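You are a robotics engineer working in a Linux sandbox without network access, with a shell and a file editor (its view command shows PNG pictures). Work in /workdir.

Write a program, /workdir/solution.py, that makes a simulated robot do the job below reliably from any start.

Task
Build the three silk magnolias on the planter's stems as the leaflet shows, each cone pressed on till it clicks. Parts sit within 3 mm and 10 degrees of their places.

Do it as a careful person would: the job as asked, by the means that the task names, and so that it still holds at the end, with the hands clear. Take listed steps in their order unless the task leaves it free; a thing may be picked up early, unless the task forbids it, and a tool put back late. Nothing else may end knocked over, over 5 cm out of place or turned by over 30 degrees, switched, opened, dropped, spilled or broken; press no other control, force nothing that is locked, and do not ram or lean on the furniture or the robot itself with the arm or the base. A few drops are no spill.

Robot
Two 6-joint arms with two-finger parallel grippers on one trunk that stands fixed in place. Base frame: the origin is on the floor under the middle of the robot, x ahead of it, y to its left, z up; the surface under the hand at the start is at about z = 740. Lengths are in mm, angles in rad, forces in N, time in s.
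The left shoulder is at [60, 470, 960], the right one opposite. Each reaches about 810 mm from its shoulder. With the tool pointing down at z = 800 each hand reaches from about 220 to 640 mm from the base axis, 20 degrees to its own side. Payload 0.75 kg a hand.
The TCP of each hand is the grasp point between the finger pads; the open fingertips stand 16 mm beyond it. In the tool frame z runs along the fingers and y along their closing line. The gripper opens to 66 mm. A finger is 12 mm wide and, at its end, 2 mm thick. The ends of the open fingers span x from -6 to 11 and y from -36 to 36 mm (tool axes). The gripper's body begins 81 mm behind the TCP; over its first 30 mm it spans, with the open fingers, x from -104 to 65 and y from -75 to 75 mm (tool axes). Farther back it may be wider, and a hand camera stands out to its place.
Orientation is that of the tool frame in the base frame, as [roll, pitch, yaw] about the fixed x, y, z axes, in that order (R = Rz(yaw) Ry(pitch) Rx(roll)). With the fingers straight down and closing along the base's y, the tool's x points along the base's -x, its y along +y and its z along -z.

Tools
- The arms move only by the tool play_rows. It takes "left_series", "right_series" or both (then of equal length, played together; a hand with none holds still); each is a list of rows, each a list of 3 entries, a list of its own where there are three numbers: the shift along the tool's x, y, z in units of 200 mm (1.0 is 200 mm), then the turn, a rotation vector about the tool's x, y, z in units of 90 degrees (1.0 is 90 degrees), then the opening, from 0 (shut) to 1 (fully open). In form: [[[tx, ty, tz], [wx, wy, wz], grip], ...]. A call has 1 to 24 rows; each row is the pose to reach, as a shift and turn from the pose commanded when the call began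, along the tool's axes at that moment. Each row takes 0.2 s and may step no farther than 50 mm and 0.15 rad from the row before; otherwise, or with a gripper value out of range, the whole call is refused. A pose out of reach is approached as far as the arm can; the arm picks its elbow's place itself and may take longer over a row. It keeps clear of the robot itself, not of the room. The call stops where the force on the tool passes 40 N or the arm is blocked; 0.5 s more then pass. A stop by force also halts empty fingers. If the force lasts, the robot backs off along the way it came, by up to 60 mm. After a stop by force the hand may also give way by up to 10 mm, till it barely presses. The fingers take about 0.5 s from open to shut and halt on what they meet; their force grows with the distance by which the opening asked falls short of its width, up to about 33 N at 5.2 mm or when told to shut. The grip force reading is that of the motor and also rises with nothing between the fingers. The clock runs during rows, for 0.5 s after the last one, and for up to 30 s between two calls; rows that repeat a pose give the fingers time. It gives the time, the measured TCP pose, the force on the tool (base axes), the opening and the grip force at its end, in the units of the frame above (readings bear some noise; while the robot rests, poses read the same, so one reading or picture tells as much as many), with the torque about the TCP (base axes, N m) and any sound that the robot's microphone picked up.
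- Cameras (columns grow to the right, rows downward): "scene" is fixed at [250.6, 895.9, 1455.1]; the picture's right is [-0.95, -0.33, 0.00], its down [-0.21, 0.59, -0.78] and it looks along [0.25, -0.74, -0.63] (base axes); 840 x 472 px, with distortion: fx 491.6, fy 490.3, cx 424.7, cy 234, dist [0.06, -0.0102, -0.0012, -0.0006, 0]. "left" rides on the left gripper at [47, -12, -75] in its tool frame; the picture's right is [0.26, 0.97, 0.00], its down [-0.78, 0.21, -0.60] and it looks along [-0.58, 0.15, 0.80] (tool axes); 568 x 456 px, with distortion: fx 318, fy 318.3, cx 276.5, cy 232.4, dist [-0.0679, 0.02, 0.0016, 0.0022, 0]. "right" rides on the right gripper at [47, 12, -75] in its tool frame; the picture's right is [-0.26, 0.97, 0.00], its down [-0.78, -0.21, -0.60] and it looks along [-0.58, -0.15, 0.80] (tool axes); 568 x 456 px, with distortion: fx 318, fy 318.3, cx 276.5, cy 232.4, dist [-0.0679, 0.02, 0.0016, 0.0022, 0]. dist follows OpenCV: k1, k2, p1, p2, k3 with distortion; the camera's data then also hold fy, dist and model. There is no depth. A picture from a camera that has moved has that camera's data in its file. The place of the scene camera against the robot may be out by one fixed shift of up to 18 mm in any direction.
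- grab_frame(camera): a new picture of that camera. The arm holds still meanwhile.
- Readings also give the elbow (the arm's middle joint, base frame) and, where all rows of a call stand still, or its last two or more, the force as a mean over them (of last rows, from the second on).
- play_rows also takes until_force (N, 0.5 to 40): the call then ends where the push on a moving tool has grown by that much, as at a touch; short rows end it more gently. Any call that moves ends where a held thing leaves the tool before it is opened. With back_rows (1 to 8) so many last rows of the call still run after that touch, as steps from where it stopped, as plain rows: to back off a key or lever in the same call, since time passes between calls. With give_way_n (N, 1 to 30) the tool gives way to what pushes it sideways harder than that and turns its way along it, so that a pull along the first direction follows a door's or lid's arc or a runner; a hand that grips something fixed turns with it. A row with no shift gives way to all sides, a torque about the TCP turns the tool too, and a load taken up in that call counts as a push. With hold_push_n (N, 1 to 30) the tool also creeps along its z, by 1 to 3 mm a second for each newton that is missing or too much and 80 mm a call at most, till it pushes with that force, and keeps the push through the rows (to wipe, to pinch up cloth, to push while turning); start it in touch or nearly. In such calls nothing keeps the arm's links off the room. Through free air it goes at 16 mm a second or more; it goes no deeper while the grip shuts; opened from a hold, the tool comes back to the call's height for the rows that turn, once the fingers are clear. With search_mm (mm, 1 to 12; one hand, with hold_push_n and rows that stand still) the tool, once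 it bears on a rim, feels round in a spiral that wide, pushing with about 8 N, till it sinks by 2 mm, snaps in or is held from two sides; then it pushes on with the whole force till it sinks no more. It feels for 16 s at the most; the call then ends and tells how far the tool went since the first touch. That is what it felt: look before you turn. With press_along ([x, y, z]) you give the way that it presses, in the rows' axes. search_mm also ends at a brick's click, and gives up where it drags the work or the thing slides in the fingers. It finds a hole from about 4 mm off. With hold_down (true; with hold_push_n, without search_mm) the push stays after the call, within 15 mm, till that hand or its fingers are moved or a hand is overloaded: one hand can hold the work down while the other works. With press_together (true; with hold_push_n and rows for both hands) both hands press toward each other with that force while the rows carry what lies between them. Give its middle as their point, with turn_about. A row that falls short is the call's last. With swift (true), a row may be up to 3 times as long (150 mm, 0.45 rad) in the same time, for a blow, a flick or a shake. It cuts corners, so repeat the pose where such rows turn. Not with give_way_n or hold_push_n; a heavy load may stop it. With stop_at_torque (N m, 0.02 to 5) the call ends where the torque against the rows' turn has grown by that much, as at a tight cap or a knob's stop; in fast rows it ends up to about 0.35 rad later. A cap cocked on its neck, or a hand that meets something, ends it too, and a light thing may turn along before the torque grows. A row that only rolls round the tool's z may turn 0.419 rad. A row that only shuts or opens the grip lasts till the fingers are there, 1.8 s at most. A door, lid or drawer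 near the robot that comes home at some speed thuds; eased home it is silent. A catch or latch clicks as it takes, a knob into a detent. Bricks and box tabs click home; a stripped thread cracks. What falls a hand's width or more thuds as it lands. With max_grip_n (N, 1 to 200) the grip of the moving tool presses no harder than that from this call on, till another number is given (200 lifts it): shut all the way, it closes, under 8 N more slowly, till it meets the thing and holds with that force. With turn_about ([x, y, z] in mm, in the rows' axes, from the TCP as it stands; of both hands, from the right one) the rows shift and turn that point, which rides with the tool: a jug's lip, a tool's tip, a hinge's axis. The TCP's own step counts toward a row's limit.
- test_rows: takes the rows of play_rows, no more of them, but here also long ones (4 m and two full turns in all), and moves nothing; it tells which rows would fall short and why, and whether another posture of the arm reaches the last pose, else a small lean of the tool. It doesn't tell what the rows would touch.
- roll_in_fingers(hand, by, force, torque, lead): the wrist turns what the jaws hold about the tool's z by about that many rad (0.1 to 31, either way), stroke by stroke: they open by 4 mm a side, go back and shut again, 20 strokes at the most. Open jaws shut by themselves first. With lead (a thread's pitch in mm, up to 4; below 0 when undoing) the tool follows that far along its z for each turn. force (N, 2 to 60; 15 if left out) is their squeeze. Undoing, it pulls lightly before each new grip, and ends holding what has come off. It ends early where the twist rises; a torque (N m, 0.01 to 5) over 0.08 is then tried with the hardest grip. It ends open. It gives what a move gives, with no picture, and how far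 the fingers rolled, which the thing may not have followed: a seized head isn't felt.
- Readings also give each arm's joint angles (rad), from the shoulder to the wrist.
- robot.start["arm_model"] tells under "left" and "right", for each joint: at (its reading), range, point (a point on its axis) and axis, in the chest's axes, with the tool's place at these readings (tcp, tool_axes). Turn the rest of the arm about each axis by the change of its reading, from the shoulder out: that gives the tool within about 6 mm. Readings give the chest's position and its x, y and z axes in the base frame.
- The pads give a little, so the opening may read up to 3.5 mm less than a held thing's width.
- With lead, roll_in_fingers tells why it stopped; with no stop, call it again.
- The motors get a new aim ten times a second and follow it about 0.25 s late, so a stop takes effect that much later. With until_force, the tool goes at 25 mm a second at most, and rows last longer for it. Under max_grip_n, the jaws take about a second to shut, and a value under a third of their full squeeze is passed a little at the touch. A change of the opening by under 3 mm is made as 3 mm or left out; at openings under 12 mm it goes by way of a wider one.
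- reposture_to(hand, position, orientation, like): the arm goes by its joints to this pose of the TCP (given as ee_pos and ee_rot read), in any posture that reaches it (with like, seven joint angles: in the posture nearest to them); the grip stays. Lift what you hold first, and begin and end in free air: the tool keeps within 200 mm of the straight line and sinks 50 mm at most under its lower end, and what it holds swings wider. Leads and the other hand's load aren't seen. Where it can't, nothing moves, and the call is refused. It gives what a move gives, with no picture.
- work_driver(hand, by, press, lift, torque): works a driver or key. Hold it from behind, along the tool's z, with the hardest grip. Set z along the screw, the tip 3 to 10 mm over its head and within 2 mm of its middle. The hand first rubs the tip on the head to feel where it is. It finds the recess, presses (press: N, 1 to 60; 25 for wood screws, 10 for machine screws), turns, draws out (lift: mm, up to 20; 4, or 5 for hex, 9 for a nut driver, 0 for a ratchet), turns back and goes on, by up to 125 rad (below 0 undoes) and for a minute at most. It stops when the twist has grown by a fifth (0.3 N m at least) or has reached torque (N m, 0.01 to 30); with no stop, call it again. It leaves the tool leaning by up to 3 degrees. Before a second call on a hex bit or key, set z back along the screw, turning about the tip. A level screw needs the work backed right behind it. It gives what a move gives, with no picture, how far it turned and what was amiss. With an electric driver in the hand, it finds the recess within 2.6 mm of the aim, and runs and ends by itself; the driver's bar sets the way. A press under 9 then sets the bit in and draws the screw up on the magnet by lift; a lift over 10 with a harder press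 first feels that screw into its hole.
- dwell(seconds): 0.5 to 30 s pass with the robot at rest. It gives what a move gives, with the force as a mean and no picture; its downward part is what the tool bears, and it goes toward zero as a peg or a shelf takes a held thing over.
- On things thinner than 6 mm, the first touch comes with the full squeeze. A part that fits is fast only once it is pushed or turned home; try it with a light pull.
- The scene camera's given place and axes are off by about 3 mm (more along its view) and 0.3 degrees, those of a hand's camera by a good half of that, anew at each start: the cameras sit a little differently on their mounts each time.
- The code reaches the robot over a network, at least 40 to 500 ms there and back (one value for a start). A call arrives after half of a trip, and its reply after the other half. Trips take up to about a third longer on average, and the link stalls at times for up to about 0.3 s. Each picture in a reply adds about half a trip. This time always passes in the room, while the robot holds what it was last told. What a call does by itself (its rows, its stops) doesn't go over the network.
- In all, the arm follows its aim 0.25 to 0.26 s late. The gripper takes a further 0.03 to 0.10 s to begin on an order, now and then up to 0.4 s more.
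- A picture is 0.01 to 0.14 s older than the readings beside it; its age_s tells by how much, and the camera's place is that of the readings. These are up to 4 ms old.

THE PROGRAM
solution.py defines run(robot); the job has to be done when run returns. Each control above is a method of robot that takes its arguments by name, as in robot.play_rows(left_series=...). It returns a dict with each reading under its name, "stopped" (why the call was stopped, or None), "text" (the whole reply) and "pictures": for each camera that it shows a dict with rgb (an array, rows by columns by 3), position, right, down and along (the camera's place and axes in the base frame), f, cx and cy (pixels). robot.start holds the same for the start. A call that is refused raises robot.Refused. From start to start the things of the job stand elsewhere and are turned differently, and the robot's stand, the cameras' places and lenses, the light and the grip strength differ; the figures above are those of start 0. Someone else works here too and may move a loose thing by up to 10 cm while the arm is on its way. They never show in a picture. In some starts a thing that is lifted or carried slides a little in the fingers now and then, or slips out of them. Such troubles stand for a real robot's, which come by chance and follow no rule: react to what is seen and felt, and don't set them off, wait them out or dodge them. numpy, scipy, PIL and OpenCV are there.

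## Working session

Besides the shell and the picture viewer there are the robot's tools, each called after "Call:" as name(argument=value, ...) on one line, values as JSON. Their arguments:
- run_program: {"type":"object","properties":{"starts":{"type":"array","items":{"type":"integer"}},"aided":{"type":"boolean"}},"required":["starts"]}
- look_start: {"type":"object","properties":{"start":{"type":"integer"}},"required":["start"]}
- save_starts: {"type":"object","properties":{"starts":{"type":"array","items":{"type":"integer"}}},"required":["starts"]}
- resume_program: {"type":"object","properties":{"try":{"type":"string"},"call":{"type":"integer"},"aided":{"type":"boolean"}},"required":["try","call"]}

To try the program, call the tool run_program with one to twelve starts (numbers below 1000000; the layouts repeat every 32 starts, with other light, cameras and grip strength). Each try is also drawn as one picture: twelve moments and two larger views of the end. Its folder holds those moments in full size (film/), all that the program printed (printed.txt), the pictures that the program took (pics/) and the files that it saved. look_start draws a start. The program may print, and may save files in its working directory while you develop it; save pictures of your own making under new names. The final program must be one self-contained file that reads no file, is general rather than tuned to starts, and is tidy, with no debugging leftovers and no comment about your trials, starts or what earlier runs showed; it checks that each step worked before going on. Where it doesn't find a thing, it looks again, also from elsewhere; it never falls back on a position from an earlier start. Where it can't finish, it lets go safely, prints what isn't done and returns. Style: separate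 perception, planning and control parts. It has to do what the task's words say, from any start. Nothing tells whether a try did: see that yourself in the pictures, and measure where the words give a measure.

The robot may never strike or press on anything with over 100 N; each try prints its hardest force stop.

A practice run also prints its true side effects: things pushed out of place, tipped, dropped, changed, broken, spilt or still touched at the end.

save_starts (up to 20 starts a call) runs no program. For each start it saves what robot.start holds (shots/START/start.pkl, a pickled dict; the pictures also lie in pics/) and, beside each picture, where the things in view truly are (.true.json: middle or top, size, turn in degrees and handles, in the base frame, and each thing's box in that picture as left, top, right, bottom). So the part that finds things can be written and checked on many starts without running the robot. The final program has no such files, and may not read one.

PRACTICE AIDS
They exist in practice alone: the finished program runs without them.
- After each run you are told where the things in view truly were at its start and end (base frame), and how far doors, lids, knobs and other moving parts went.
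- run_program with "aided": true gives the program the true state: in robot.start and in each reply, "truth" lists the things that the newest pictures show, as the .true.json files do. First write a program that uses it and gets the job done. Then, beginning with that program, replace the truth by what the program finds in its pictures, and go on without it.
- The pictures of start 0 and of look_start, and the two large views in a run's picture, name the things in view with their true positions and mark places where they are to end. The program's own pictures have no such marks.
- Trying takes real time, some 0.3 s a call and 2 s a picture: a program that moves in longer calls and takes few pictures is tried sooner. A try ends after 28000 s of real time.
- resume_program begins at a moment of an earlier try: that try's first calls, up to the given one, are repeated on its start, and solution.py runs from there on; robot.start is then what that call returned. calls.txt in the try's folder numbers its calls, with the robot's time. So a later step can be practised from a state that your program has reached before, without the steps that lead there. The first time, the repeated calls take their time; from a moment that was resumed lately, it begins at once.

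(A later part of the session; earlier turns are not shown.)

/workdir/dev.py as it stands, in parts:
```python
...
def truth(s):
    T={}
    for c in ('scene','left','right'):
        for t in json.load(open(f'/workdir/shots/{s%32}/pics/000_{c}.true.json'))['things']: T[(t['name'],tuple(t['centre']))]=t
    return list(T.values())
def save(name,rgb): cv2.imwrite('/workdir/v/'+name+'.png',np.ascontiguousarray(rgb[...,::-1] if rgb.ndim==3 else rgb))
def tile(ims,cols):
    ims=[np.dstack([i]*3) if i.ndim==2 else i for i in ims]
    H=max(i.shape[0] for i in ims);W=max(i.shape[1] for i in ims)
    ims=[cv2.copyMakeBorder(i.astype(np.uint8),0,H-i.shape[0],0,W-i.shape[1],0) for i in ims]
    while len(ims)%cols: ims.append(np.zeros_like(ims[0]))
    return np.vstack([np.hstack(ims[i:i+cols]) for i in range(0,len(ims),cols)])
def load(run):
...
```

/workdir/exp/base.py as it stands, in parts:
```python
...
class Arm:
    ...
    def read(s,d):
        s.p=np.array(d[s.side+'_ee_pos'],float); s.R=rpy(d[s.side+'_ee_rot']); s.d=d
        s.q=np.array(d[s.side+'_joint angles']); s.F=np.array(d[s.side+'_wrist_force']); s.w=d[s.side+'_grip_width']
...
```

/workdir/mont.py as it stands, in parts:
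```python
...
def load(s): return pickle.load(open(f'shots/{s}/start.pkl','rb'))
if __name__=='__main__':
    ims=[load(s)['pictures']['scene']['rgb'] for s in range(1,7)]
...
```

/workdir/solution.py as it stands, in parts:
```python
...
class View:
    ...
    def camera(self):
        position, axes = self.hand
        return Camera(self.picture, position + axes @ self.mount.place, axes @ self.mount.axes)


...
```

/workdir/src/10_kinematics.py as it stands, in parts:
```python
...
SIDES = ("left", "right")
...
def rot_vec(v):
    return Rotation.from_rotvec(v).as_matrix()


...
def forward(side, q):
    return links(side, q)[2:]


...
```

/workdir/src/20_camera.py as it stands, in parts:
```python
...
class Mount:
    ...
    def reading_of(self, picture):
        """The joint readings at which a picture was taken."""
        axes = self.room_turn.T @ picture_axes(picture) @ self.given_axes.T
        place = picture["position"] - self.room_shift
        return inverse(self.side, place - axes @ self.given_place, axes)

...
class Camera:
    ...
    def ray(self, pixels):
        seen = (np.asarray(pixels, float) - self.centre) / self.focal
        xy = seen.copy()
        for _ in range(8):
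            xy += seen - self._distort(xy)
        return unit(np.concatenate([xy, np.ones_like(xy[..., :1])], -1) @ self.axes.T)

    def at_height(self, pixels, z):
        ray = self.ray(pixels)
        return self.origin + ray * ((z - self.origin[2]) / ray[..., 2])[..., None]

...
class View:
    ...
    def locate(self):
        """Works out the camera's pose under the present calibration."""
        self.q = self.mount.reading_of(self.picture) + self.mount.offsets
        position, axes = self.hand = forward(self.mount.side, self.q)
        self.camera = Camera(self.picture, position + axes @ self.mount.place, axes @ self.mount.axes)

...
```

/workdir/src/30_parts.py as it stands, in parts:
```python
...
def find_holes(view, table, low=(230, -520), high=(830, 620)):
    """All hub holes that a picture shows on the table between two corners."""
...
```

```bash
cd /workdir && cat src/00_head.py src/10_kinematics.py src/20_camera.py
```

```text
"""Builds the three silk magnolias on the planter's stems.

Lengths are in mm and angles in rad, in the robot's base frame.
"""
from dataclasses import dataclass, field

import cv2
import numpy as np
from scipy import ndimage
from scipy.spatial.transform import Rotation


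# =============================================================================
# Geometry and kinematics
# =============================================================================

UP = np.array([0.0, 0.0, 1.0])
SIDES = ("left", "right")
SHOULDER = {"left": np.array([60.0, 470.0, 960.0]), "right": np.array([60.0, -470.0, 960.0])}
UPPER_ARM = np.array([59.55, 0.0, 300.0])
FOREARM = 300.0
HAND = 199.7
# The joint ranges that plans may use: inside the stops, and off the stretched elbow and wrist.
JOINT_LOW = np.array([-2.0, -1.6, 0.50, -2.7, 0.28, -2.95])
JOINT_HIGH = np.array([2.0, 1.14, 2.75, 2.7, 2.08, 2.95])
deg = np.radians


def unit(v):
    return v / np.linalg.norm(v, axis=-1, keepdims=True)


def wrap(angle, period=2 * np.pi):
    return (angle + period / 2) % period - period / 2


def heading(angle):
    """The level unit vector(s) that point along this angle."""
    angle = np.asarray(angle, float)
    return np.stack([np.cos(angle), np.sin(angle), np.zeros_like(angle)], -1)


def bearing(v):
    return np.arctan2(v[..., 1], v[..., 0])


def rot_z(angle):
    c, s = np.cos(angle), np.sin(angle)
    out = np.zeros(np.shape(angle) + (3, 3))
    out[..., 0, 0], out[..., 0, 1], out[..., 1, 0], out[..., 1, 1], out[..., 2, 2] = c, -s, s, c, 1
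    return out


def rot_y(angle):
    c, s = np.cos(angle), np.sin(angle)
    out = np.zeros(np.shape(angle) + (3, 3))
    out[..., 0, 0], out[..., 0, 2], out[..., 2, 0], out[..., 2, 2], out[..., 1, 1] = c, s, -s, c, 1
    return out


def rot_vec(v):
    return Rotation.from_rotvec(v).as_matrix()


def log_rot(matrix):
    return Rotation.from_matrix(matrix).as_rotvec()


def turn(matrix, v):
    """Applies rotation(s) to vector(s)."""
    return np.einsum("...ij,...j->...i", matrix, v)


def hand_axes(azimuth, tilt):
    """Tool axes with a level closing line, the camera on the `azimuth` side and the fingers
    swung from straight down toward that side by `tilt` (so the camera is on top if tilt > 0)."""
    return rot_z(azimuth) @ rot_y(-np.asarray(tilt, float)) @ np.diag([1.0, -1.0, -1.0])


def links(side, q):
    """Elbow, wrist and tool position and the tool's axes for joint angles q (..., 6)."""
    q = np.asarray(q, float)
    axes = rot_z(q[..., 0]) @ rot_y(q[..., 1])
    elbow = SHOULDER[side] + axes @ UPPER_ARM
    axes = axes @ rot_y(q[..., 2])
    wrist = elbow + FOREARM * axes[..., 2]
    axes = axes @ rot_z(q[..., 3]) @ rot_y(q[..., 4]) @ rot_z(q[..., 5])
    return elbow, wrist, wrist + HAND * axes[..., 2], axes


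def forward(side, q):
    return links(side, q)[2:]


def inverse(side, position, axes):
    """Joint angles (elbow up, wrist bent down) for tool pose(s); NaN where out of reach."""
    wrist = position - HAND * axes[..., 2] - SHOULDER[side]
    upper = np.linalg.norm(UPPER_ARM)
    lean = np.arctan2(UPPER_ARM[0], UPPER_ARM[2])
    cosine = ((wrist ** 2).sum(-1) - upper ** 2 - FOREARM ** 2) / (2 * upper * FOREARM)
    bend = np.arccos(np.where(abs(cosine) <= 1, cosine, np.nan))
    waist = bearing(wrist)
    shoulder = (np.arctan2(np.hypot(wrist[..., 0], wrist[..., 1]), wrist[..., 2]) - lean
                - np.arctan2(FOREARM * np.sin(bend), upper + FOREARM * np.cos(bend)))
    elbow = bend + lean
    rest = np.swapaxes(rot_z(waist) @ rot_y(shoulder + elbow), -1, -2) @ axes
    return np.stack([waist, shoulder, elbow, np.arctan2(rest[..., 1, 2], rest[..., 0, 2]),
                     np.arccos(np.clip(rest[..., 2, 2], -1, 1)),
                     np.arctan2(rest[..., 2, 1], -rest[..., 2, 0])], -1)


def joint_margin(q):
    """How far q lies inside the usable joint ranges (negative outside or out of reach)."""
    return np.nan_to_num(np.minimum(q - JOINT_LOW, JOINT_HIGH - q).min(-1), nan=-1.0)


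def joint_lines(side, q):
    """A point on each joint's axis and that axis' direction, for one posture."""
    elbow, wrist, _, axes = links(side, q)
    across = rot_z(q[0])[:, 1]
    forearm = rot_z(q[0]) @ rot_y(q[1] + q[2])
    points = np.array([SHOULDER[side], SHOULDER[side], elbow, wrist, wrist, wrist])
    return points, np.array([UP, across, across, forearm[:, 2],
                             (forearm @ rot_z(q[3]))[:, 1], axes[:, 2]])


def jacobian(side, q, point):
    """How a point that rides with the tool moves with each joint (3 x 6, mm per rad)."""
    points, directions = joint_lines(side, q)
    return np.cross(directions, point - points).T


def gravity_load(side, q):
    """The rough torque of the arm's own weight about each joint (N m)."""
    elbow, wrist, _, axes = links(side, q)
    masses = ((0.8, (SHOULDER[side] + elbow) / 2, 2), (0.75, (elbow + wrist) / 2, 3),
              (0.8, wrist + axes @ [-10.0, 0.0, 90.0], 6))
    load = np.zeros(6)
    for mass, centre, joints in masses:
        load[:joints] -= 9.81e-3 * mass * jacobian(side, q, centre)[2, :joints]
    return load


# =============================================================================
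# Perception: cameras and their calibration
# =============================================================================

class Mount:
    """What is known of one arm's joint offsets and of its camera's seat on the hand."""

    def __init__(self, side, start):
        self.side = side
        self.errors = np.zeros(12)      # joint offsets, camera shift, camera turn
        self.pairs = []
        self.cast = np.zeros(3)         # the camera's colour cast, as light, red and blue
        self.compare(start["pictures"][side], *read_pose(start, side))

    def compare(self, picture, position, axes):
        """Fits how the pose that comes with a picture relates to the pose read for the tool:
        by a part that rides with the tool (the seat) and a small one fixed in the room."""
        self.pairs.append((position, axes, np.array(picture["position"]), picture_axes(picture)))
        positions, tools, places, cameras = map(np.array, zip(*self.pairs))
        first = tools[0].T @ cameras[0]
        terms = np.concatenate([tools, np.broadcast_to(np.eye(3), tools.shape)], 2).reshape(-1, 6)
        solver = np.linalg.solve(terms.T @ terms + np.diag([0, 0, 0, 0.05, 0.05, 0.05]), terms.T)
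        shift = solver @ (places - positions).ravel()
        twist = solver @ log_rot(cameras @ np.swapaxes(tools @ first, 1, 2)).ravel()
        self.given_place, self.room_shift = shift[:3], shift[3:]
        self.given_axes, self.room_turn = rot_vec(twist[:3]) @ first, rot_vec(twist[3:])

    def reading_of(self, picture):
        """The joint readings at which a picture was taken."""
        axes = self.room_turn.T @ picture_axes(picture) @ self.given_axes.T
        place = picture["position"] - self.room_shift
        return inverse(self.side, place - axes @ self.given_place, axes)

    @property
    def offsets(self):
        return self.errors[:6]

    @property
    def place(self):
        return self.given_place + self.errors[6:9]

    @property
    def axes(self):
        return rot_vec(self.errors[9:]) @ self.given_axes


def read_pose(reply, side):
    return (np.array(reply[side + "_ee_pos"], float),
            Rotation.from_euler("xyz", reply[side + "_ee_rot"]).as_matrix())


def picture_axes(picture):
    u, _, v = np.linalg.svd(np.array([picture["right"], picture["down"], picture["along"]]).T)
    return u @ v


class Camera:
    """A lens at a pose."""

    def __init__(self, picture, origin=None, axes=None):
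        self.origin = np.array(picture["position"], float) if origin is None else origin
        self.axes = picture_axes(picture) if axes is None else axes
        self.focal = np.array([picture["f"], picture.get("fy", picture["f"])])
        self.centre = np.array([picture["cx"], picture["cy"]])
        self.distortion = np.array(picture.get("dist", np.zeros(5)), float)
        self.size = np.array(picture["rgb"].shape[1::-1])

    def _distort(self, xy):
        k1, k2, p1, p2, k3 = self.distortion
        x, y = xy[..., 0], xy[..., 1]
        r2 = np.minimum(x * x + y * y, 3.0)
        gain = 1 + r2 * (k1 + r2 * (k2 + r2 * k3))
        return np.stack([x * gain + 2 * p1 * x * y + p2 * (r2 + 2 * x * x),
                         y * gain + p1 * (r2 + 2 * y * y) + 2 * p2 * x * y], -1)

    def project(self, points):
        local = (points - self.origin) @ self.axes
        return self._distort(local[..., :2] / np.maximum(local[..., 2:], 1e-3)) * self.focal + self.centre

    def ray(self, pixels):
        seen = (np.asarray(pixels, float) - self.centre) / self.focal
        xy = seen.copy()
        for _ in range(8):
            xy += seen - self._distort(xy)
        return unit(np.concatenate([xy, np.ones_like(xy[..., :1])], -1) @ self.axes.T)

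    def at_height(self, pixels, z):
        ray = self.ray(pixels)
        return self.origin + ray * ((z - self.origin[2]) / ray[..., 2])[..., None]

    def frames(self, pixels, margin=2):
        return ((pixels >= margin) & (pixels <= self.size - 1 - margin)).all(-1)


class View:
    """A picture of a hand camera."""

    # The corners of one finger in tool axes, with y counted from its inner face.
    FINGER = np.array([[7, 0, 16.5], [-6.5, 0, 16.5], [7, 3, 16.5], [-6.5, 0, -60], [26, 0, -36],
                       [36, 0, -52], [-6.5, 45, -55], [30, 34, -36], [38, 60, -45]])

    def __init__(self, picture, mount, opening):
        self.picture, self.mount = picture, mount
        self.image = cv2.GaussianBlur(np.asarray(picture["rgb"], np.float32), (0, 0), 0.6)
        self.locate()
        fingers = np.zeros(self.image.shape[:2], np.uint8)
        own = Camera(picture, mount.place, mount.axes)
        for sign in (1, -1):
            corners = own.project((self.FINGER + [0, opening / 2, 0]) * [1, sign, 1])
            cv2.fillConvexPoly(fingers, cv2.convexHull(corners.astype(np.int32)), 1)
        near = cv2.dilate(fingers, np.ones((21, 21), np.uint8)) > 0
        dark = near & (self.image.max(2) < 70) & (np.ptp(self.image, axis=2) < 14)
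        covered = cv2.erode(fingers, np.ones((9, 9), np.uint8)) | dark
        self.image[cv2.dilate(covered, np.ones((3, 3), np.uint8)) > 0] = np.nan

    def locate(self):
        """Works out the camera's pose under the present calibration."""
        self.q = self.mount.reading_of(self.picture) + self.mount.offsets
        position, axes = self.hand = forward(self.mount.side, self.q)
        self.camera = Camera(self.picture, position + axes @ self.mount.place, axes @ self.mount.axes)

    def rgb_at(self, pixels):
        """The colours at pixels (..., 2); NaN outside the picture and on the fingers."""
        flat = pixels.reshape(-1, 2).astype(np.float32)
        rows = np.resize(flat, (len(flat) // 256 + 1, 256, 2))
        out = cv2.remap(self.image, rows, None, cv2.INTER_LINEAR,
                        borderMode=cv2.BORDER_CONSTANT, borderValue=(np.nan,) * 3)
        return out.reshape(-1, 3)[:len(flat)].reshape(pixels.shape[:-1] + (3,))

    def tints(self, points):
        """Light, redness and blueness (three arrays) where points (..., 3) show."""
        return np.moveaxis(to_tints(self.rgb_at(self.camera.project(points))) - self.mount.cast, -1, 0)

    def facing(self, points):
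        """The distance to points and how steeply the camera looks down on them (0 to 1)."""
        line = self.camera.origin - points
        distance = np.linalg.norm(line, axis=-1)
        return distance, line[..., 2] / distance


def to_tints(rgb):
    logs = np.log(rgb + 6)
    return np.stack([logs[..., 1], logs[..., 0] - logs[..., 1], logs[..., 2] - logs[..., 1]], -1)


WOOD = np.array([0.29, -0.39])      # redness and blueness of the table under neutral light


def balance_colours(mount, views):
    """Takes the camera's colour cast from the table, the commonest colour in its pictures."""
    tints = np.concatenate([to_tints(view.image[::3, ::3]).reshape(-1, 3) for view in views])
    tints = tints[tints[:, 0] > 3.9, 1:]
    centre = WOOD
    for reach in (0.2, 0.14, 0.1, 0.07, 0.07):
        centre = np.median(tints[np.linalg.norm(tints - centre, axis=1) < reach], axis=0)
    mount.cast[1:] = centre - WOOD


def is_wood(tints):
    return (abs(tints[1] - WOOD[0]) < 0.11) & (abs(tints[2] - WOOD[1] + 0.02) < 0.17)


def is_green(tints):
    return (tints[1] < 0.04) & (tints[1] + tints[2] < -0.42)


def is_cream(tints):
    return (tints[1] < 0.17) & (tints[1] > -0.06) & (tints[2] > -0.5) & (tints[0] > 4.1)


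def is_pink(tints):
    return (tints[1] > 0.2) & (tints[2] > -0.14)


def is_yellow(tints):
    return (tints[1] > 0.08) & (tints[1] < 0.42) & (tints[2] < -0.68)


def circle(count):
    return heading(np.arange(count) * 2 * np.pi / count)


def level_grid(low, high, step, z):
    xs, ys = np.arange(low[0], high[0], step), np.arange(low[1], high[1], step)
    return np.stack(np.meshgrid(xs, ys, [z], indexing="ij"), -1)[:, :, 0]


def lathe(profile, count=20):
    """The points of a body of revolution about z, from (radius, height) pairs."""
    return np.concatenate([circle(count) * radius + UP * z for radius, z in profile])


@dataclass
class Outline:
    """A convex body to be matched with edges in pictures."""
    cloud: np.ndarray
    contrast: tuple = None          # weights on red, green, blue: higher inside; None for any edge
    shown: object = None            # (view, points) -> which of the points can be seen


def trace_outline(view, outline, reach, spacing):
    """Seeks edges across a body's outline.

    Returns how to blend the cloud's points into the places that were tried, the outline's
    normals there, the edges' offsets in pixels and their strengths (0 if none, NaN if hidden)."""
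    pixels = view.camera.project(outline.cloud)
    hull = cv2.convexHull(pixels.astype(np.float32), returnPoints=False)[:, 0]
    after = np.roll(hull, -1)
    sides = pixels[after] - pixels[hull]
    lengths = np.linalg.norm(sides, axis=1) + 1e-9
    ends = np.cumsum(lengths)
    count = int(np.clip(ends[-1] / spacing, 24, 160))
    along = (np.arange(count) + 0.5) * ends[-1] / count
    side = np.searchsorted(ends, along)
    share = 1 - (ends[side] - along) / lengths[side]
    blend = np.zeros((count, len(pixels)))
    blend[np.arange(count), hull[side]] += 1 - share
    blend[np.arange(count), after[side]] += share
    points = blend @ outline.cloud
    normals = (sides / lengths[:, None])[side] @ [[0, -1], [1, 0]]
    steps = np.arange(-reach - 1, reach + 1.01, 0.5)
    rgb = view.rgb_at(view.camera.project(points)[:, None] + normals[:, None] * steps[:, None])
    drop = rgb[:, :-2] - rgb[:, 2:]
    drop = np.linalg.norm(drop, axis=2) if outline.contrast is None else drop @ outline.contrast
    hidden = np.isnan(drop).any(1)
    if outline.shown is not None:
        hidden |= ~outline.shown(view, points)
    drop, steps = np.nan_to_num(drop), steps[1:-1]
    best = np.argmax(drop[:, 1:-1] * np.exp(-0.3 * (steps[1:-1] / reach) ** 2), axis=1) + 1
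    low, top, high = (drop[np.arange(count), best + k] for k in (-1, 0, 1))
    offsets = steps[best] + 0.25 * np.clip((low - high) / np.minimum(low + high - 2 * top, -1e-6), -1, 1)
    strengths = np.where((top >= low) & (top >= high), np.maximum(top, 0), 0)
    return blend, normals, offsets, np.where(hidden, np.nan, strengths)


@dataclass
class Fit:
    values: np.ndarray
    spread: np.ndarray      # the values' rough standard errors
    found: float            # how many of the places tried have an edge on the outline
    tried: int

    @property
    def share(self):
        return self.found / max(self.tried, 1)


def fit_outlines(views, model, guess, leeway, reaches=(3, 2, 2), spacing=3.0, edge=6.0):
    """Adjusts the values of model(values) -> [Outline] till the outlines lie on edges."""
    values, leeway = np.array(guess, float), np.array(leeway, float)
    for reach in reaches:
        outlines = model(values)
        nudged = [model(values + step) for step in np.diag(leeway * 1e-3)]
        slopes, offsets, strengths = [], [], []
        for view in views:
            for k, outline in enumerate(outlines):
                blend, normals, offset, strength = trace_outline(view, outline, reach, spacing)
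                clouds = np.array([outline.cloud] + [other[k].cloud for other in nudged])
                moved = (view.camera.project(blend @ clouds) * normals).sum(2)
                slopes.append((moved[1:] - moved[0]).T * 1e3)
                offsets.append(offset)
                strengths.append(strength)
        slopes, offsets, strengths = map(np.concatenate, (slopes, offsets, strengths))
        trust = np.nan_to_num(strengths ** 2 / (strengths ** 2 + edge ** 2))
        step = np.zeros(len(values))
        for tolerance in (reach / 2, reach / 4, 0.5, 0.5):
            weights = trust / (1 + ((offsets - slopes @ step) / tolerance) ** 2) ** 1.5
            normal = (slopes.T * weights) @ slopes + np.eye(len(values))
            step = np.linalg.solve(normal, (slopes.T * weights) @ offsets + (guess - values) / leeway)
        values = values + step * leeway
    on_edge = (abs(offsets - slopes @ step) < 1) & (strengths > edge)
    return Fit(values, np.sqrt(np.diag(np.linalg.inv(normal))) * leeway,
               on_edge.sum(), np.isfinite(strengths).sum())
```

```bash
cd /workdir && cat src/30_parts.py src/60_arm.py exp/e8.py
```

```text
# =============================================================================
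# Perception: the parts
# =============================================================================

@dataclass(frozen=True)
class Kind:
    name: str
    radius: float       # of the whole part, seen from above
    height: float       # of the whole part as it lies on the table
    top: float          # the height of its hub, which is what it adds to a stem
    width: float        # between the fingers
    period: float       # the turn after which it looks the same (0: any turn)


LEAF = Kind("leaf pair", 59.0, 12.0, 12.0, 13.0, np.pi)
WIDE = Kind("wide petal ring", 55.0, 23.0, 12.0, 13.0, np.pi / 3)
NARROW = Kind("narrow petal ring", 41.0, 32.0, 12.0, 13.0, np.pi / 3)
STAMEN = Kind("stamen ring", 12.0, 10.0, 10.0, 22.0, 0.0)
CONE = Kind("cone", 13.0, 16.0, 8.0, 15.0, 2 * np.pi)
HOLE_RADIUS = 3.55


@dataclass(eq=False)
class Hole:
    """The hole in a part's hub, as one picture shows it."""
    view: View
    pixel: np.ndarray
    kind: Kind
    pink: bool

    def place(self, table):
        return self.view.camera.at_height(self.pixel, table + self.kind.top)


def fit_hole(view, centre, axes=np.eye(3)):
    """The middle of a hub's hole near `centre`, in the plane of the hub's top, or None."""
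    rim = circle(32)
    fit = fit_outlines([view], lambda v: [Outline(centre + (rim * v[2] + [v[0], v[1], 0]) @ axes.T, (0, -1, 0))],
                       [0, 0, HOLE_RADIUS], [3, 3, 1], reaches=(2.5, 2, 1.5), spacing=2.0)
    if fit.share < 0.7 or fit.tried < 18 or not 2.7 < fit.values[2] < 4.4:
        return None
    return centre + axes @ [fit.values[0], fit.values[1], 0]


def name_hub(view, centre):
    """Tells from the colours round a hole which part it belongs to: (kind, is it pink) or None."""
    def share(test, radius, rise):
        tints = view.tints(centre + circle(48) * radius + UP * rise)
        seen = np.isfinite(tints[0])
        return test(tints)[seen].mean() if seen.sum() >= 14 else np.nan

    if share(is_yellow, 5.5, 0) > 0.7:
        return (STAMEN, False) if share(is_yellow, 22, -10) < 0.3 else None
    if not share(lambda t: (t[1] < 0.13) & (t[2] < -0.24), 5.1, 0) > 0.6:
        return None
    for test, pink in ((is_pink, True), (is_cream, False)):
        if share(test, 22, -5) > 0.75:
            wide, narrow = share(test, 45, 2), share(test, 45, 20)
            if wide > 0.8:
                return WIDE, pink
            return (NARROW, pink) if narrow < 0.3 and wide < 0.6 else None
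    leafy = 0.08 < share(is_green, 38, -6) < 0.5 and share(is_wood, 22, -12) > 0.25
    return (LEAF, False) if leafy else None


def find_holes(view, table, low=(230, -520), high=(830, 620)):
    """All hub holes that a picture shows on the table between two corners."""
    grid = level_grid(low, high, 1.0, table + 11.5)
    light = cv2.GaussianBlur(view.tints(grid)[0], (5, 5), 0.7)
    ring = np.min([np.roll(light, step, (0, 1)) for step in np.round(circle(12)[:, :2] * 5.1).astype(int)], 0)
    depth = np.nan_to_num(ring - light)
    holes = []
    for centre in grid[(depth > 0.4) & (depth == ndimage.maximum_filter(depth, 7))]:
        distance, steepness = view.facing(centre)
        centre = fit_hole(view, centre) if distance < 540 and steepness > 0.66 else None
        named = None if centre is None else name_hub(view, centre)
        if named:
            holes.append(Hole(view, view.camera.project(centre), *named))
    return holes


# =============================================================================
# Control: the arms
# =============================================================================

FULL_OPENING = 66.0


class Trouble(Exception):
    """A step did not go as planned; the caller may look again and retry."""


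class JointLag:
    """Learns how far each soft joint trails its command: a sag under load plus friction."""

    SAG = np.array([0.0, -2.9, -3.0, -3.0, -3.0, 0.0]) * 1e-3       # rad per N m
    FRICTION = np.array([2.2, 6.5, 5.5, 3.2, 5.0, 3.0]) * 1e-3      # rad, without load
    FRICTION_GROWTH = np.array([0.0, 0.16, 0.22, 0.0, 0.0, 0.0])    # per N m

    def __init__(self):
        prior = np.array([1 / 1.0e-3, 1 / 2.5e-3]) ** 2
        self.normal = np.tile(np.diag(prior), (6, 1, 1))
        self.moment = prior * np.stack([self.SAG, self.FRICTION], -1)

    def _terms(self, load, direction):
        return np.stack([load, direction * (1 + self.FRICTION_GROWTH * abs(load))], -1)

    def predict(self, load, direction):
        factors = np.linalg.solve(self.normal, self.moment[..., None])[..., 0]
        return (self._terms(load, direction) * factors).sum(-1)

    def learn(self, load, direction, lag, moved):
        terms = self._terms(load, direction)
        miss = lag - self.predict(load, direction)
        weight = moved / (2e-3 ** 2 + miss ** 2)
        self.normal += weight[:, None, None] * terms[:, :, None] * terms[:, None, :]
        self.moment += (weight * lag)[:, None] * terms


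class Arm:
    """One arm, driven in true joint angles: readings plus the calibrated offsets."""

    def __init__(self, robot, side, mount):
        self.robot, self.side, self.mount = robot, side, mount
        self.lag = JointLag()
        self.direction = np.ones(6)
        self.opening = FULL_OPENING
        self._read(robot.start)
        self.command = self.reading.copy()

    @property
    def q(self):
        return self.reading + self.mount.offsets

    @property
    def pose(self):
        return forward(self.side, self.q)

    def _read(self, reply):
        self.reading = inverse(self.side, *read_pose(reply, self.side))
        self.width = reply[self.side + "_grip_width"]
        self.reply = reply

    def anchor(self, lift=15.0):
        """Sets the commanded pose outright, a little above where the hand is."""
        position, axes = forward(self.side, self.reading)
        position = position + lift * UP
        self._read(self.robot.reposture_to(
            hand=self.side, position=position.tolist(),
            orientation=Rotation.from_matrix(axes).as_euler("xyz").tolist()))
        self.command = inverse(self.side, position, axes)

    def play(self, commands, openings, **options):
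        """Sends joint commands as rows of tool poses; raises Trouble if the arm is stopped."""
        commands, openings = self._subdivide(commands, openings, 3 if options.get("swift") else 1)
        heard = ""
        for first in range(0, len(commands), 24):
            origin, frame = forward(self.side, self.command)
            batch = commands[first:first + 24]
            positions, axes = forward(self.side, batch)
            rows = zip(((positions - origin) @ frame / 200).tolist(),
                       (log_rot(frame.T @ axes) / (np.pi / 2)).tolist(),
                       (openings[first:first + 24] / FULL_OPENING).tolist())
            reply = self.robot.play_rows(**{self.side + "_series": [list(r) for r in rows]},
                                         **options)
            self._read(reply)
            self.command, self.opening = batch[-1], openings[first:first + 24][-1]
            heard += reply["text"]
            if reply["stopped"] or "out of reach" in reply["text"]:
                self.command = self.reading.copy()
                raise Trouble(f"the {self.side} arm was stopped: {reply['stopped'] or 'out of reach'}")
        return heard

    def _subdivide(self, commands, openings, stretch):
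        out, widths, last = [], [], self.command
        for command, opening in zip(commands, np.broadcast_to(openings, len(commands))):
            count = 1
            while True:
                steps = np.linspace(last, command, count + 1)
                positions, axes = forward(self.side, steps)
                shift = np.linalg.norm(np.diff(positions, axis=0), axis=1).max()
                swing = np.linalg.norm(log_rot(np.swapaxes(axes[:-1], 1, 2) @ axes[1:]), axis=1).max()
                if shift < 49 * stretch and swing < 0.147 * stretch:
                    break
                count += 1
            out.extend(steps[1:])
            widths.extend([opening] * count)
            last = command
        return np.array(out), np.array(widths)

    def follow(self, path, opening=None, rest=1, free=True, **options):
        """Moves through true joint postures, one a row, leading each joint by its lag.

        Joints that need not move keep their command, so that their friction holds them."""
        opening = self.opening if opening is None else opening
        began = self.q
        turning_point, command, commands = began.copy(), self.command.copy(), []
        for q in path:
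            moving = abs(q - turning_point) > 5e-4
            self.direction = np.where(moving, np.sign(q - turning_point), self.direction)
            turning_point = np.where(moving, q, turning_point)
            lead = self.lag.predict(gravity_load(self.side, q), self.direction)
            command = np.where(moving, q - self.mount.offsets + lead, command)
            commands.append(command)
        self.play(commands + [command] * rest, opening, **options)
        if free and rest:
            run = (self.q - began) * self.direction
            self.lag.learn(gravity_load(self.side, self.q), self.direction,
                           self.command - self.reading, run > 0.01)

    def glide(self, postures, step=40.0, swing=0.13, **options):
        """Moves straight in joint space through the postures, easing off at the end."""
        path, last = [], self.q
        for q in postures:
            positions, axes = forward(self.side, np.linspace(last, q, 9))
            length = np.linalg.norm(np.diff(positions, axis=0), axis=1).max() * 8
            angle = np.linalg.norm(log_rot(np.swapaxes(axes[:-1], 1, 2) @ axes[1:]), axis=1).max() * 8
            count = int(np.ceil(max(length / step, angle / swing, 1)))
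            path.extend(np.linspace(last, q, count + 1)[1:])
            last = q
        before = path[-2] if len(path) > 1 else self.q
        path[-1:] = [before + share * (last - before) for share in (0.65, 0.92, 1.0)]
        self.follow(path, **options)

    def grip(self, opening, rest=0):
        self.play([self.command] * (1 + rest), opening)

SURVEY=((370,15,1020,-30,40),(560,55,1020,-45,40),(470,35,1020,-60,30),(540,15,1020,-75,30),(500,25,1050,-90,30),(530,35,1020,-135,0),(550,30,1050,165,-20),(510,20,1020,105,20),(590,45,1020,45,30))
def post(side,r,a,z,rel,t):
    s=1 if side=='right' else -1
    p=SHOULDER[side]+r*heading(deg(s*a)); p[2]=z
    return inverse(side,p,hand_axes(deg(s*(a+rel)),deg(t)))
def main(robot):
    arms={s:Arm(robot,s,Mount(s,robot.start)) for s in SIDES}
    T=[t for t in robot.start['truth'] if t['name']=='stem planter']
    for s in SIDES:
        arms[s].anchor(); arms[s].glide([post(s,300,5,1070,-120,-25)],step=110,swing=0.35,swift=True)
    robot.grab_frame(camera='scene')
    lagd=[]
    for s in SIDES:
        A=arms[s]
        def go(q):
            A.glide([q],step=70,swing=0.22,swift=True,rest=1); e=A.q-q; r=A.reading.copy(); robot.grab_frame(camera=s)
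            lagd.append((s,q,e,A.command-A.reading,A.direction.copy(),gravity_load(s,q)))
        for x in SURVEY: go(post(s,*x))
        if T:
            c=np.array(T[0]['centre']); u=heading(deg(T[0]['yaw']))
            for k in (-1,0,1):
                P=c+u*k*122; P[2]=1005 if k==0 else 990
                a=bearing(P-SHOULDER[s]); sg=1 if s=='right' else -1
                for rel,back,sidew in ((25,25,35),(25,25,-35),(10,60,0)):
                    for t in range(20,50,5):
                        az=a+sg*deg(rel); q=inverse(s,P-heading(az)*back+heading(az+np.pi/2)*sidew,hand_axes(az,deg(t)))
                        if joint_margin(q)>0: go(q); break
        A.glide([post(s,400,25,1080,-120,-25),post(s,300,5,1070,-120,-25)],step=110,swing=0.35,swift=True); robot.grab_frame(camera=s)
    _pickle.dump(lagd,open('lag.pkl','wb'))
    print('err rms',np.sqrt(np.mean([d[2]**2 for d in lagd],0))*1000)
```

View /workdir/start0/pics/000_scene.png

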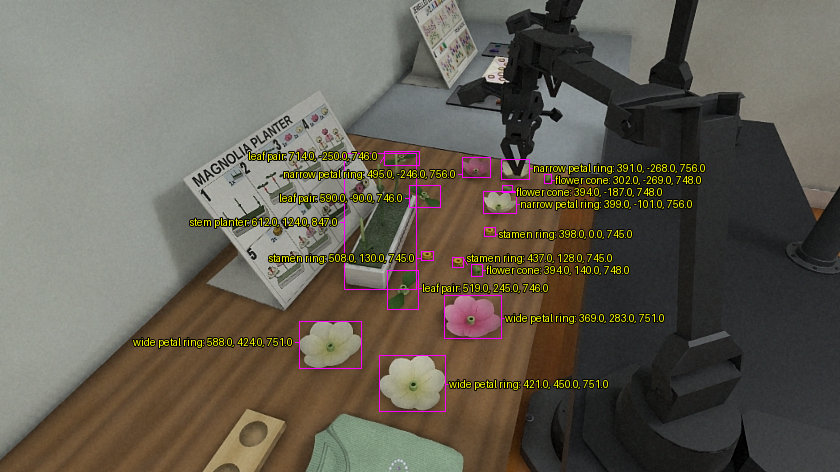

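```bash
cd /workdir && cat plot.py mm.py stats.py; ls runs runs/012_start13 runs/012_start13/pics | head -100; cat shots/13/pics/000_scene.true.json | head -c 2500
```

```text
import cv2,numpy as np
def plot(panels,out='v/a.png',W=1500,H=150):
    ims=[]
    for name,series in panels:
        im=np.full((H,W,3),255,np.uint8); lo=min(np.min(s) for s in series); hi=max(np.max(s) for s in series)+1e-9
        for s,c in zip(series,[(255,0,0),(0,0,255),(0,150,0),(0,0,0)]):
            P=np.c_[np.arange(len(s))*(W-10)/max(len(s)-1,1)+5,H-5-(np.array(s)-lo)/(hi-lo)*(H-10)].astype(np.int32)
            cv2.polylines(im,[P],False,c,1,cv2.LINE_AA)
            for p in P: cv2.circle(im,tuple(int(a) for a in p),2,c,-1)
        cv2.putText(im,'%s [%.1f %.1f]'%(name,lo,hi),(5,12),0,0.45,(0,0,0)); im[-1]=0; ims.append(im)
    cv2.imwrite(out,np.vstack(ims))
import cv2,numpy as np,sys
# usage: mm.py out cols scale files...  (file may have :x0,y0,x1,y1 crop)
out,cols,sc=sys.argv[1],int(sys.argv[2]),float(sys.argv[3])
ims=[]
for f in sys.argv[4:]:
    c=None
    if ':' in f: f,c=f.split(':'); c=[int(x) for x in c.split(',')]
    im=cv2.imread(f)
    if c: im=im[c[1]:c[3],c[0]:c[2]]
    im=cv2.resize(im,None,fx=sc,fy=sc,interpolation=cv2.INTER_CUBIC if sc>1 else cv2.INTER_AREA)
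    cv2.putText(im,f.split('/')[-1][:-4],(3,14),0,0.5,(0,255,255),1)
    ims.append(im)
H=max(i.shape[0] for i in ims);W=max(i.shape[1] for i in ims)
ims=[cv2.copyMakeBorder(i,0,H-i.shape[0],0,W-i.shape[1],0) for i in ims]
while len(ims)%cols: ims.append(np.zeros_like(ims[0]))
cv2.imwrite(out,np.vstack([np.hstack(ims[i:i+cols]) for i in range(0,len(ims),cols)]))
import json,numpy as np,pickle
for s in range(32):
    T={}
    for c in ('scene','left','right'):
        for t in json.load(open(f'shots/{s}/pics/000_{c}.true.json'))['things']:
            T[(t['name'],tuple(t['centre']))]=t
    d=pickle.load(open(f'shots/{s}/start.pkl','rb'))
    print('---',s,len(T),'scene',d['pictures']['scene']['position'],d['pictures']['scene']['f'],d['pictures']['scene']['rgb'].shape,d['pictures']['left']['rgb'].shape,d['pictures']['left']['f'],'chest',d['chest position'],'sh',d['arm_model']['left']['point'][1])
    by={}
    for (n,c),t in T.items(): by.setdefault(n,[]).append(t)
    print('   ',' | '.join(n[:6]+' '+' '.join('(%d,%d%s)'%(t['centre'][0],t['centre'][1],(',%d,y%d'%(t['centre'][2],t['yaw']) if n.startswith('stem') else ',t%d'%t['tilt'] if n.startswith('flo') else '')) for t in v) for n,v in sorted(by.items())))
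runs:
003_start1
004_start0
005_start27
006_start27
007_start27
008_start27
009_start27
010_start27
011_start0
011_start1
011_start2
011_start3
011_start4
011_start5
012_start0
012_start13
012_start19
012_start5

runs/012_start13:
calls.txt
film
film.png
lag.pkl
log.pkl
pics
printed.txt
solution.py

runs/012_start13/pics:
000_left.json
000_left.png
000_right.json
000_right.png
000_scene.json
000_scene.png
006_scene.json
006_scene.png
008_left.json
008_left.png
011_left.json
011_left.png
013_left.json
013_left.png
015_left.json
015_left.png
018_left.json
018_left.png
020_left.json
020_left.png
023_left.json
023_left.png
025_left.json
025_left.png
028_left.json
028_left.png
030_left.json
030_left.png
032_left.json
032_left.png
035_left.json
035_left.png
037_left.json
037_left.png
039_left.json
039_left.png
042_left.json
042_left.png
044_left.json
044_left.png
046_left.json
046_left.png
049_left.json
049_left.png
051_left.json
051_left.png
054_right.json
054_right.png
056_right.json
056_right.png
059_right.json
059_right.png
061_right.json
061_right.png
063_right.json
063_right.png
066_right.json
066_right.png
068_right.json
068_right.png
071_right.json
071_right.png
073_right.json
073_right.png
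075_right.json
075_right.png
078_right.json
078_right.png
080_right.json
{"time_s": 0.0, "things": [{"name": "stem planter", "centre": [550.0, 125.0, 847.0], "size": [280.0, 85.0, 214.0], "yaw": -93.0, "tilt": 0, "foot_top_z": [740.0, 954.0], "box": [345, 161, 466, 240]}, {"name": "leaf pair", "centre": [681.0, 291.0, 746.0], "size": [118.0, 33.0, 12.0], "yaw": -37.0, "tilt": 0, "foot_top_z": [740.0, 752.0], "box": [340, 130, 380, 158]}, {"name": "wide petal ring", "centre": [461.0, 478.0, 751.0], "size": [109.0, 103.0, 23.0], "yaw": -101.0, "tilt": 0, "foot_top_z": [740.0, 763.0], "box": [241, 199, 276, 215]}, {"name": "narrow petal ring", "centre": [434.0, -226.0, 756.0], "size": [80.0, 75.0, 32.0], "yaw": -55.0, "tilt": 0, "foot_top_z": [740.0, 772.0], "box": [518, 275, 551, 308]}, {"name": "stamen ring", "centre": [348.0, 460.0, 745.0], "size": [24.0, 24.0, 10.0], "yaw": 64.0, "tilt": 0, "foot_top_z": [740.0, 750.0], "box": [241, 237, 251, 247]}, {"name": "leaf pair", "centre": [537.0, -105.0, 746.0], "size": [118.0, 33.0, 12.0], "yaw": 23.0, "tilt": 0, "foot_top_z": [740.0, 752.0], "box": [485, 216, 503, 262]}, {"name": "wide petal ring", "centre": [371.0, 328.0, 751.0], "size": [109.0, 103.0, 23.0], "yaw": -99.0, "tilt": 0, "foot_top_z": [740.0, 763.0], "box": [278, 224, 322, 268]}, {"name": "narrow petal ring", "centre": [557.0, -200.0, 756.0], "size": [80.0, 75.0, 32.0], "yaw": -180.0, "tilt": 0, "foot_top_z": [740.0, 772.0], "box": [520, 224, 553, 255]}, {"name": "stamen ring", "centre": [404.0, 98.0, 745.0], "size": [24.0, 24.0, 10.0], "yaw": -88.0, "tilt": 0, "foot_top_z": [740.0, 750.0], "box": [392, 259, 402, 269]}, {"name": "leaf pair", "centre": [711.0, -271.0, 746.0], "size": [118.0, 33.0, 12.0], "yaw": -140.0, "tilt": 0, "foot_top_z": [740.0, 752.0], "box":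 [564, 174, 592, 215]}, {"name": "wide petal ring", "centre": [634.0, 466.0, 751.0], "size": [109.0, 103.0, 23.0], "yaw": -180.0, "tilt": 0, "foot_top_z": [740.0, 763.0], "box": [266, 119, 309, 151]}, {"name": "narrow petal ring", "centre": [367.0, -37.0, 756.0], "size": [80.0, 75.0, 32.0], "yaw": 49.0, "tilt": 0, "foot_top_z": [740.0, 772.0], "box": [437, 303, 452, 310]}, {"name": "stamen ring", "centre": [425.0, 211.0, 745.0], "size": [24.0, 24.0, 10.0], "yaw": -57.0, "tilt": 0, "foot_top_z": [740.0, 750.0], "box": [350, 238, 360, 248]}, {"name": "flower cone", "centre": [669.0, 119.0, 748.0], "size": [16.0, 16.0, 24.0], "yaw": -101.0, "tilt": 92, "foot_top_z": [739.0, 756.0], "box": [417, 161, 427, 170]}, {"name": "flower cone", "centre": [665.0, 193.0, 74
```

```bash
cd /workdir && cat > t.py <<'E'
exec(open('dev.py').read())
L,M,V=load('012_start13')
print(len(V),[v.mount.side[0] for v in V])
R=[v for v in V if v.mount.side=='right']
save('a',tile([cv2.resize(v.picture['rgb'],None,fx=.66,fy=.66,interpolation=cv2.INTER_AREA) for v in R[:20]],5))
E
python3 t.py
```

```text
32 ['l', 'l', 'l', 'l', 'l', 'l', 'l', 'l', 'l', 'l', 'l', 'l', 'l', 'l', 'l', 'l', 'l', 'l', 'l', 'r', 'r', 'r', 'r', 'r', 'r', 'r', 'r', 'r', 'r', 'r', 'r', 'r']
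```

View /workdir/v/a.png

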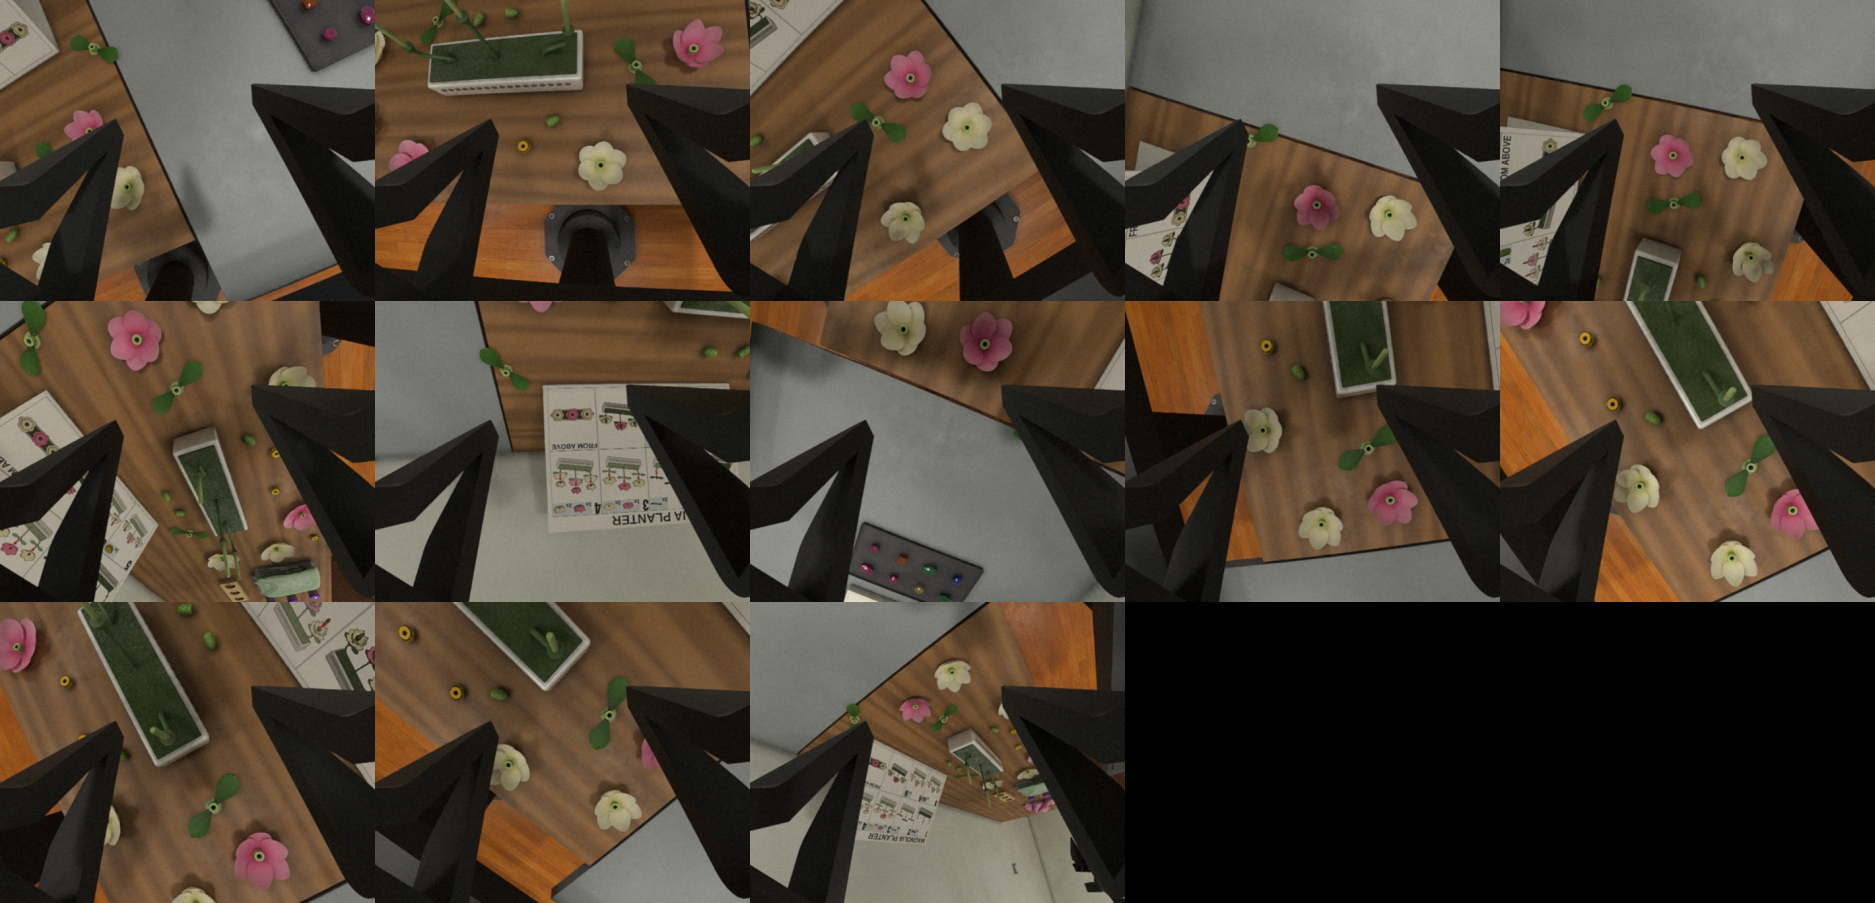

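```bash
cd /workdir && cat > t.py <<'E'
exec(open('dev.py').read())
from scipy.cluster.hierarchy import fclusterdata
PRIOR=np.array([15e-3,10e-3,15e-3,50e-3,50e-3,50e-3,2,2,2,4e-3,4e-3,4e-3])
def predict(errors,M,sides,Q,P):
    out=np.zeros((len(Q),2))
    for i,s in enumerate(SIDES):
        m=sides==i; e=errors[i]
        pos,ax=forward(s,Q[m]+e[:6])
        local=(np.einsum('nji,nj->ni',ax,P[m]-pos)-M[s].given_place-e[6:9])@(rot_vec(e[9:])@M[s].given_axes)
        out[m]=local[:,:2]/local[:,2:]*318
    return out
def ba(H,M,V,freez=0.3):
    sides=np.array([SIDES.index(h.view.mount.side) for h in H]); Q=np.array([h.view.mount.reading_of(h.view.picture) for h in H])
    rays=np.array([h.view.camera.ray(h.pixel)@h.view.camera.axes for h in H]); seen=rays[:,:2]/rays[:,2:]*318
    kinds=[LEAF,WIDE,NARROW,STAMEN]; ki=np.array([kinds.index(h.kind) for h in H])
    tops=np.array([k.top for k in kinds]); table=740; dz=np.zeros(4)
    for gate,tol in ((45,12),(35,6),(25,3),(12,1.5),(8,0.7),(6,0.5),(6,0.5)):
        P=np.array([h.view.camera.at_height(h.pixel,table+tops[k]+dz[k]) for h,k in zip(H,ki)])
        lab=fclusterdata(np.c_[P[:,:2],1000*ki,[1000*h.pink for h in H]],gate,'distance',method='average')-1
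        n=lab.max()+1; XY=np.array([P[lab==j,:2].mean(0) for j in range(n)])
        for it in range(3):
            E=np.array([M[s].errors for s in SIDES]); P=np.c_[XY[lab],table+tops[ki]+dz[ki]]
            f=predict(E,M,sides,Q,P); r=seen-f
            J=np.zeros((len(H),2,29+2*n)); ar=np.arange(len(H))
            for k in range(12):
                d=np.zeros(12); d[k]=PRIOR[k]*1e-3
                J[ar,:,sides*12+k]=(predict(E+d,M,sides,Q,P)-f)/d[k]
            g=[(predict(E,M,sides,Q,P+1e-2*a)-f)/1e-2 for a in np.eye(3)]
            J[:,:,24]=g[2]; J[ar,:,25+ki]=g[2]; J[ar,:,29+2*lab]=g[0]; J[ar,:,30+2*lab]=g[1]
            w=1/(1+(r**2).sum(1)/tol**2)/0.25**2*(0.5/tol)
            pr=np.r_[PRIOR,PRIOR,3,[freez]*4,[100]*(2*n)]**-2.; x=np.r_[E.ravel(),table-740,dz,np.zeros(2*n)]
            N=np.einsum('n,nia,nib->ab',w,J,J)+np.diag(pr); st=np.linalg.solve(N,np.einsum('n,nia,ni->a',w,J,r)-pr*x)
            for i,s in enumerate(SIDES): M[s].errors+=st[12*i:12*i+12]
            table+=st[24]; dz+=st[25:29]; XY+=st[29:].reshape(-1,2)
        for v in V: v.locate()
    return XY,lab,r,table,dz,np.sqrt(np.diag(np.linalg.inv(N))),ki
if __name__=='__main__':
  for s in (0,5,13,19):
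    L,M,V=load(f'012_start{s}')
    H=[h for v in V for h in find_holes(v,740)]
    XY,lab,r,table,dz,sd,ki=ba(H,M,V,2)
    print(s,len(H),'rms',np.median(np.linalg.norm(r,axis=1)),np.percentile(np.linalg.norm(r,axis=1),95),'table',table,dz,table+dz,sd[24:29])
    for side in SIDES: print('  ',side,M[side].errors*np.r_[[1e3]*6,1,1,1,[1e3]*3])
    print('   sd',sd[:12]*np.r_[[1e3]*6,1,1,1,[1e3]*3])
    T=[t for t in truth(s) if 'ring' in t['name'] or 'leaf ' in t['name']]
    o=[]
    for j,p in enumerate(XY):
        t=min(T,key=lambda t:np.linalg.norm(p-t['centre'][:2])); o.append('%s%d %s'%(H[list(lab).index(j)].kind.name[:2],(lab==j).sum(),p-t['centre'][:2]))
    print('  ',' '.join(o))
E
time python3 t.py; cp t.py ba0.py
```

```text
0 134 rms 0.18446287919842064 0.4327970689584044 table 741.388467009284 [ 0.38  0.83 -0.68  0.09] [741.77 742.22 740.71 741.48] [1.01 0.96 0.97 0.96 0.96]
   left [  9.48   3.49 -13.7   -8.67  44.75 -25.82   1.38  -0.03  -2.47   0.96   2.63  -0.23]
   right [  7.03  -2.7   -1.92  -1.52 -10.89 -27.    -1.65   0.64   1.11   2.39   2.13  -0.38]
   sd [0.41 0.92 0.76 0.34 0.42 4.   0.21 0.3  0.21 0.51 0.56 3.97]
   st14 [-0.85  2.33] st14 [-1.43  2.83] st17 [-2.03  2.6 ] na10 [-0.24  3.22] na6 [1.03 3.6 ] na11 [-0.98  3.45] le14 [-2.49  3.36] le5 [1.22 5.15] le14 [0.26 3.39] wi10 [-3.79  0.66] wi1 [153.89 128.38] wi1 [155.91 150.5 ] wi1 [150.92  78.47] wi8 [-3.8   4.44] wi8 [-2.24  4.89]
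5 129 rms 0.18652100135260727 0.5291921174137791 table 742.97892065228 [ 1.15 -0.47 -0.08  0.72] [744.13 742.51 742.9  743.7 ] [0.98 0.96 0.96 0.96 0.96]
   left [-14.77  -3.71  -7.83  13.57 -18.85  58.22   0.5    0.05  -0.15  -1.17   0.43   0.34]
   right [-21.05  -4.99  -8.13  31.93  37.58 -15.    -2.34   0.04  -0.72   1.43  -2.91  -0.22]
   sd [0.37 0.8  0.61 0.29 0.38 4.   0.23 0.3  0.23 0.54 0.59 3.97]
   st18 [ 1.66 -3.28] st16 [ 3.75 -4.45] st12 [ 5.55 -5.09] na10 [-0.33 -1.8 ] na3 [-0.58 -1.12] na13 [ 1.57 -0.96] le7 [ 4.78 -5.36] le13 [-0.57 -4.82] le9 [-1.61 -3.83] wi13 [ 4.92 -1.02] wi1 [185.69  26.93] wi1 [197.39  88.48] wi5 [ 8.61 -0.97] wi8 [ 7.42 -2.22]
13 129 rms 0.18130518695364245 0.4135906857942175 table 740.8731831432888 [ 0.08  0.29 -0.15  0.18] [740.95 741.16 740.72 741.05] [1.   0.97 0.96 0.96 0.96]
   left [ 0.73 -1.37 -2.09  8.64 30.16 25.17  0.16 -1.57 -0.88  1.21  3.08  0.45]
   right [  9.54   2.63  -8.11 -17.62  15.56 -10.04  -1.55  -1.44  -1.67  -2.34   0.18   0.13]
   sd [0.42 1.02 0.65 0.29 0.38 4.   0.19 0.31 0.21 0.58 0.49 3.97]
   st8 [-4.79  1.16] st18 [-3.01  1.28] st17 [-4.09  0.84] na11 [-0.49  1.23] na14 [-3.2  -0.59] na10 [-3.16  1.47] le7 [-3.3   2.22] le4 [-1.63  2.31] le14 [-2.34  1.3 ] wi12 [-3.58  2.91] wi6 [-3.39  2.02] wi8 [-4.21  3.74]
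19 120 rms 0.26404196620026343 1.1684387957625695 table 741.1959683439712 [ 0.69 -0.75  0.69 -0.1 ] [741.88 740.45 741.89 741.09] [1.02 0.97 0.99 0.97 0.97]
   left [ 31.05  -2.39  -0.43 -69.07  -3.31  -9.07   0.69  -1.93   0.71  -3.01   3.12   0.27]
   right [  3.62   0.75 -10.53  14.83 -21.12 -23.01   0.64   0.18  -3.96  -0.67   0.83  -0.15]
   sd [0.54 1.31 1.02 0.57 0.58 4.03 0.26 0.4  0.27 0.8  0.7  3.97]
   st20 [4.   0.48] st15 [2.38 0.74] st11 [ 2.   -0.38] na5 [6.28 4.09] na11 [5.51 4.46] na13 [5.1  2.38] le10 [6.45 3.77] le14 [3.89 3.97] le6 [1.81 3.16] wi8 [-0.08  1.73] wi2 [0.78 3.23] wi4 [-0.07  4.96] wi1 [180.69  -8.49]
real	0m32.479s
user	0m28.609s
sys	0m5.100s
```

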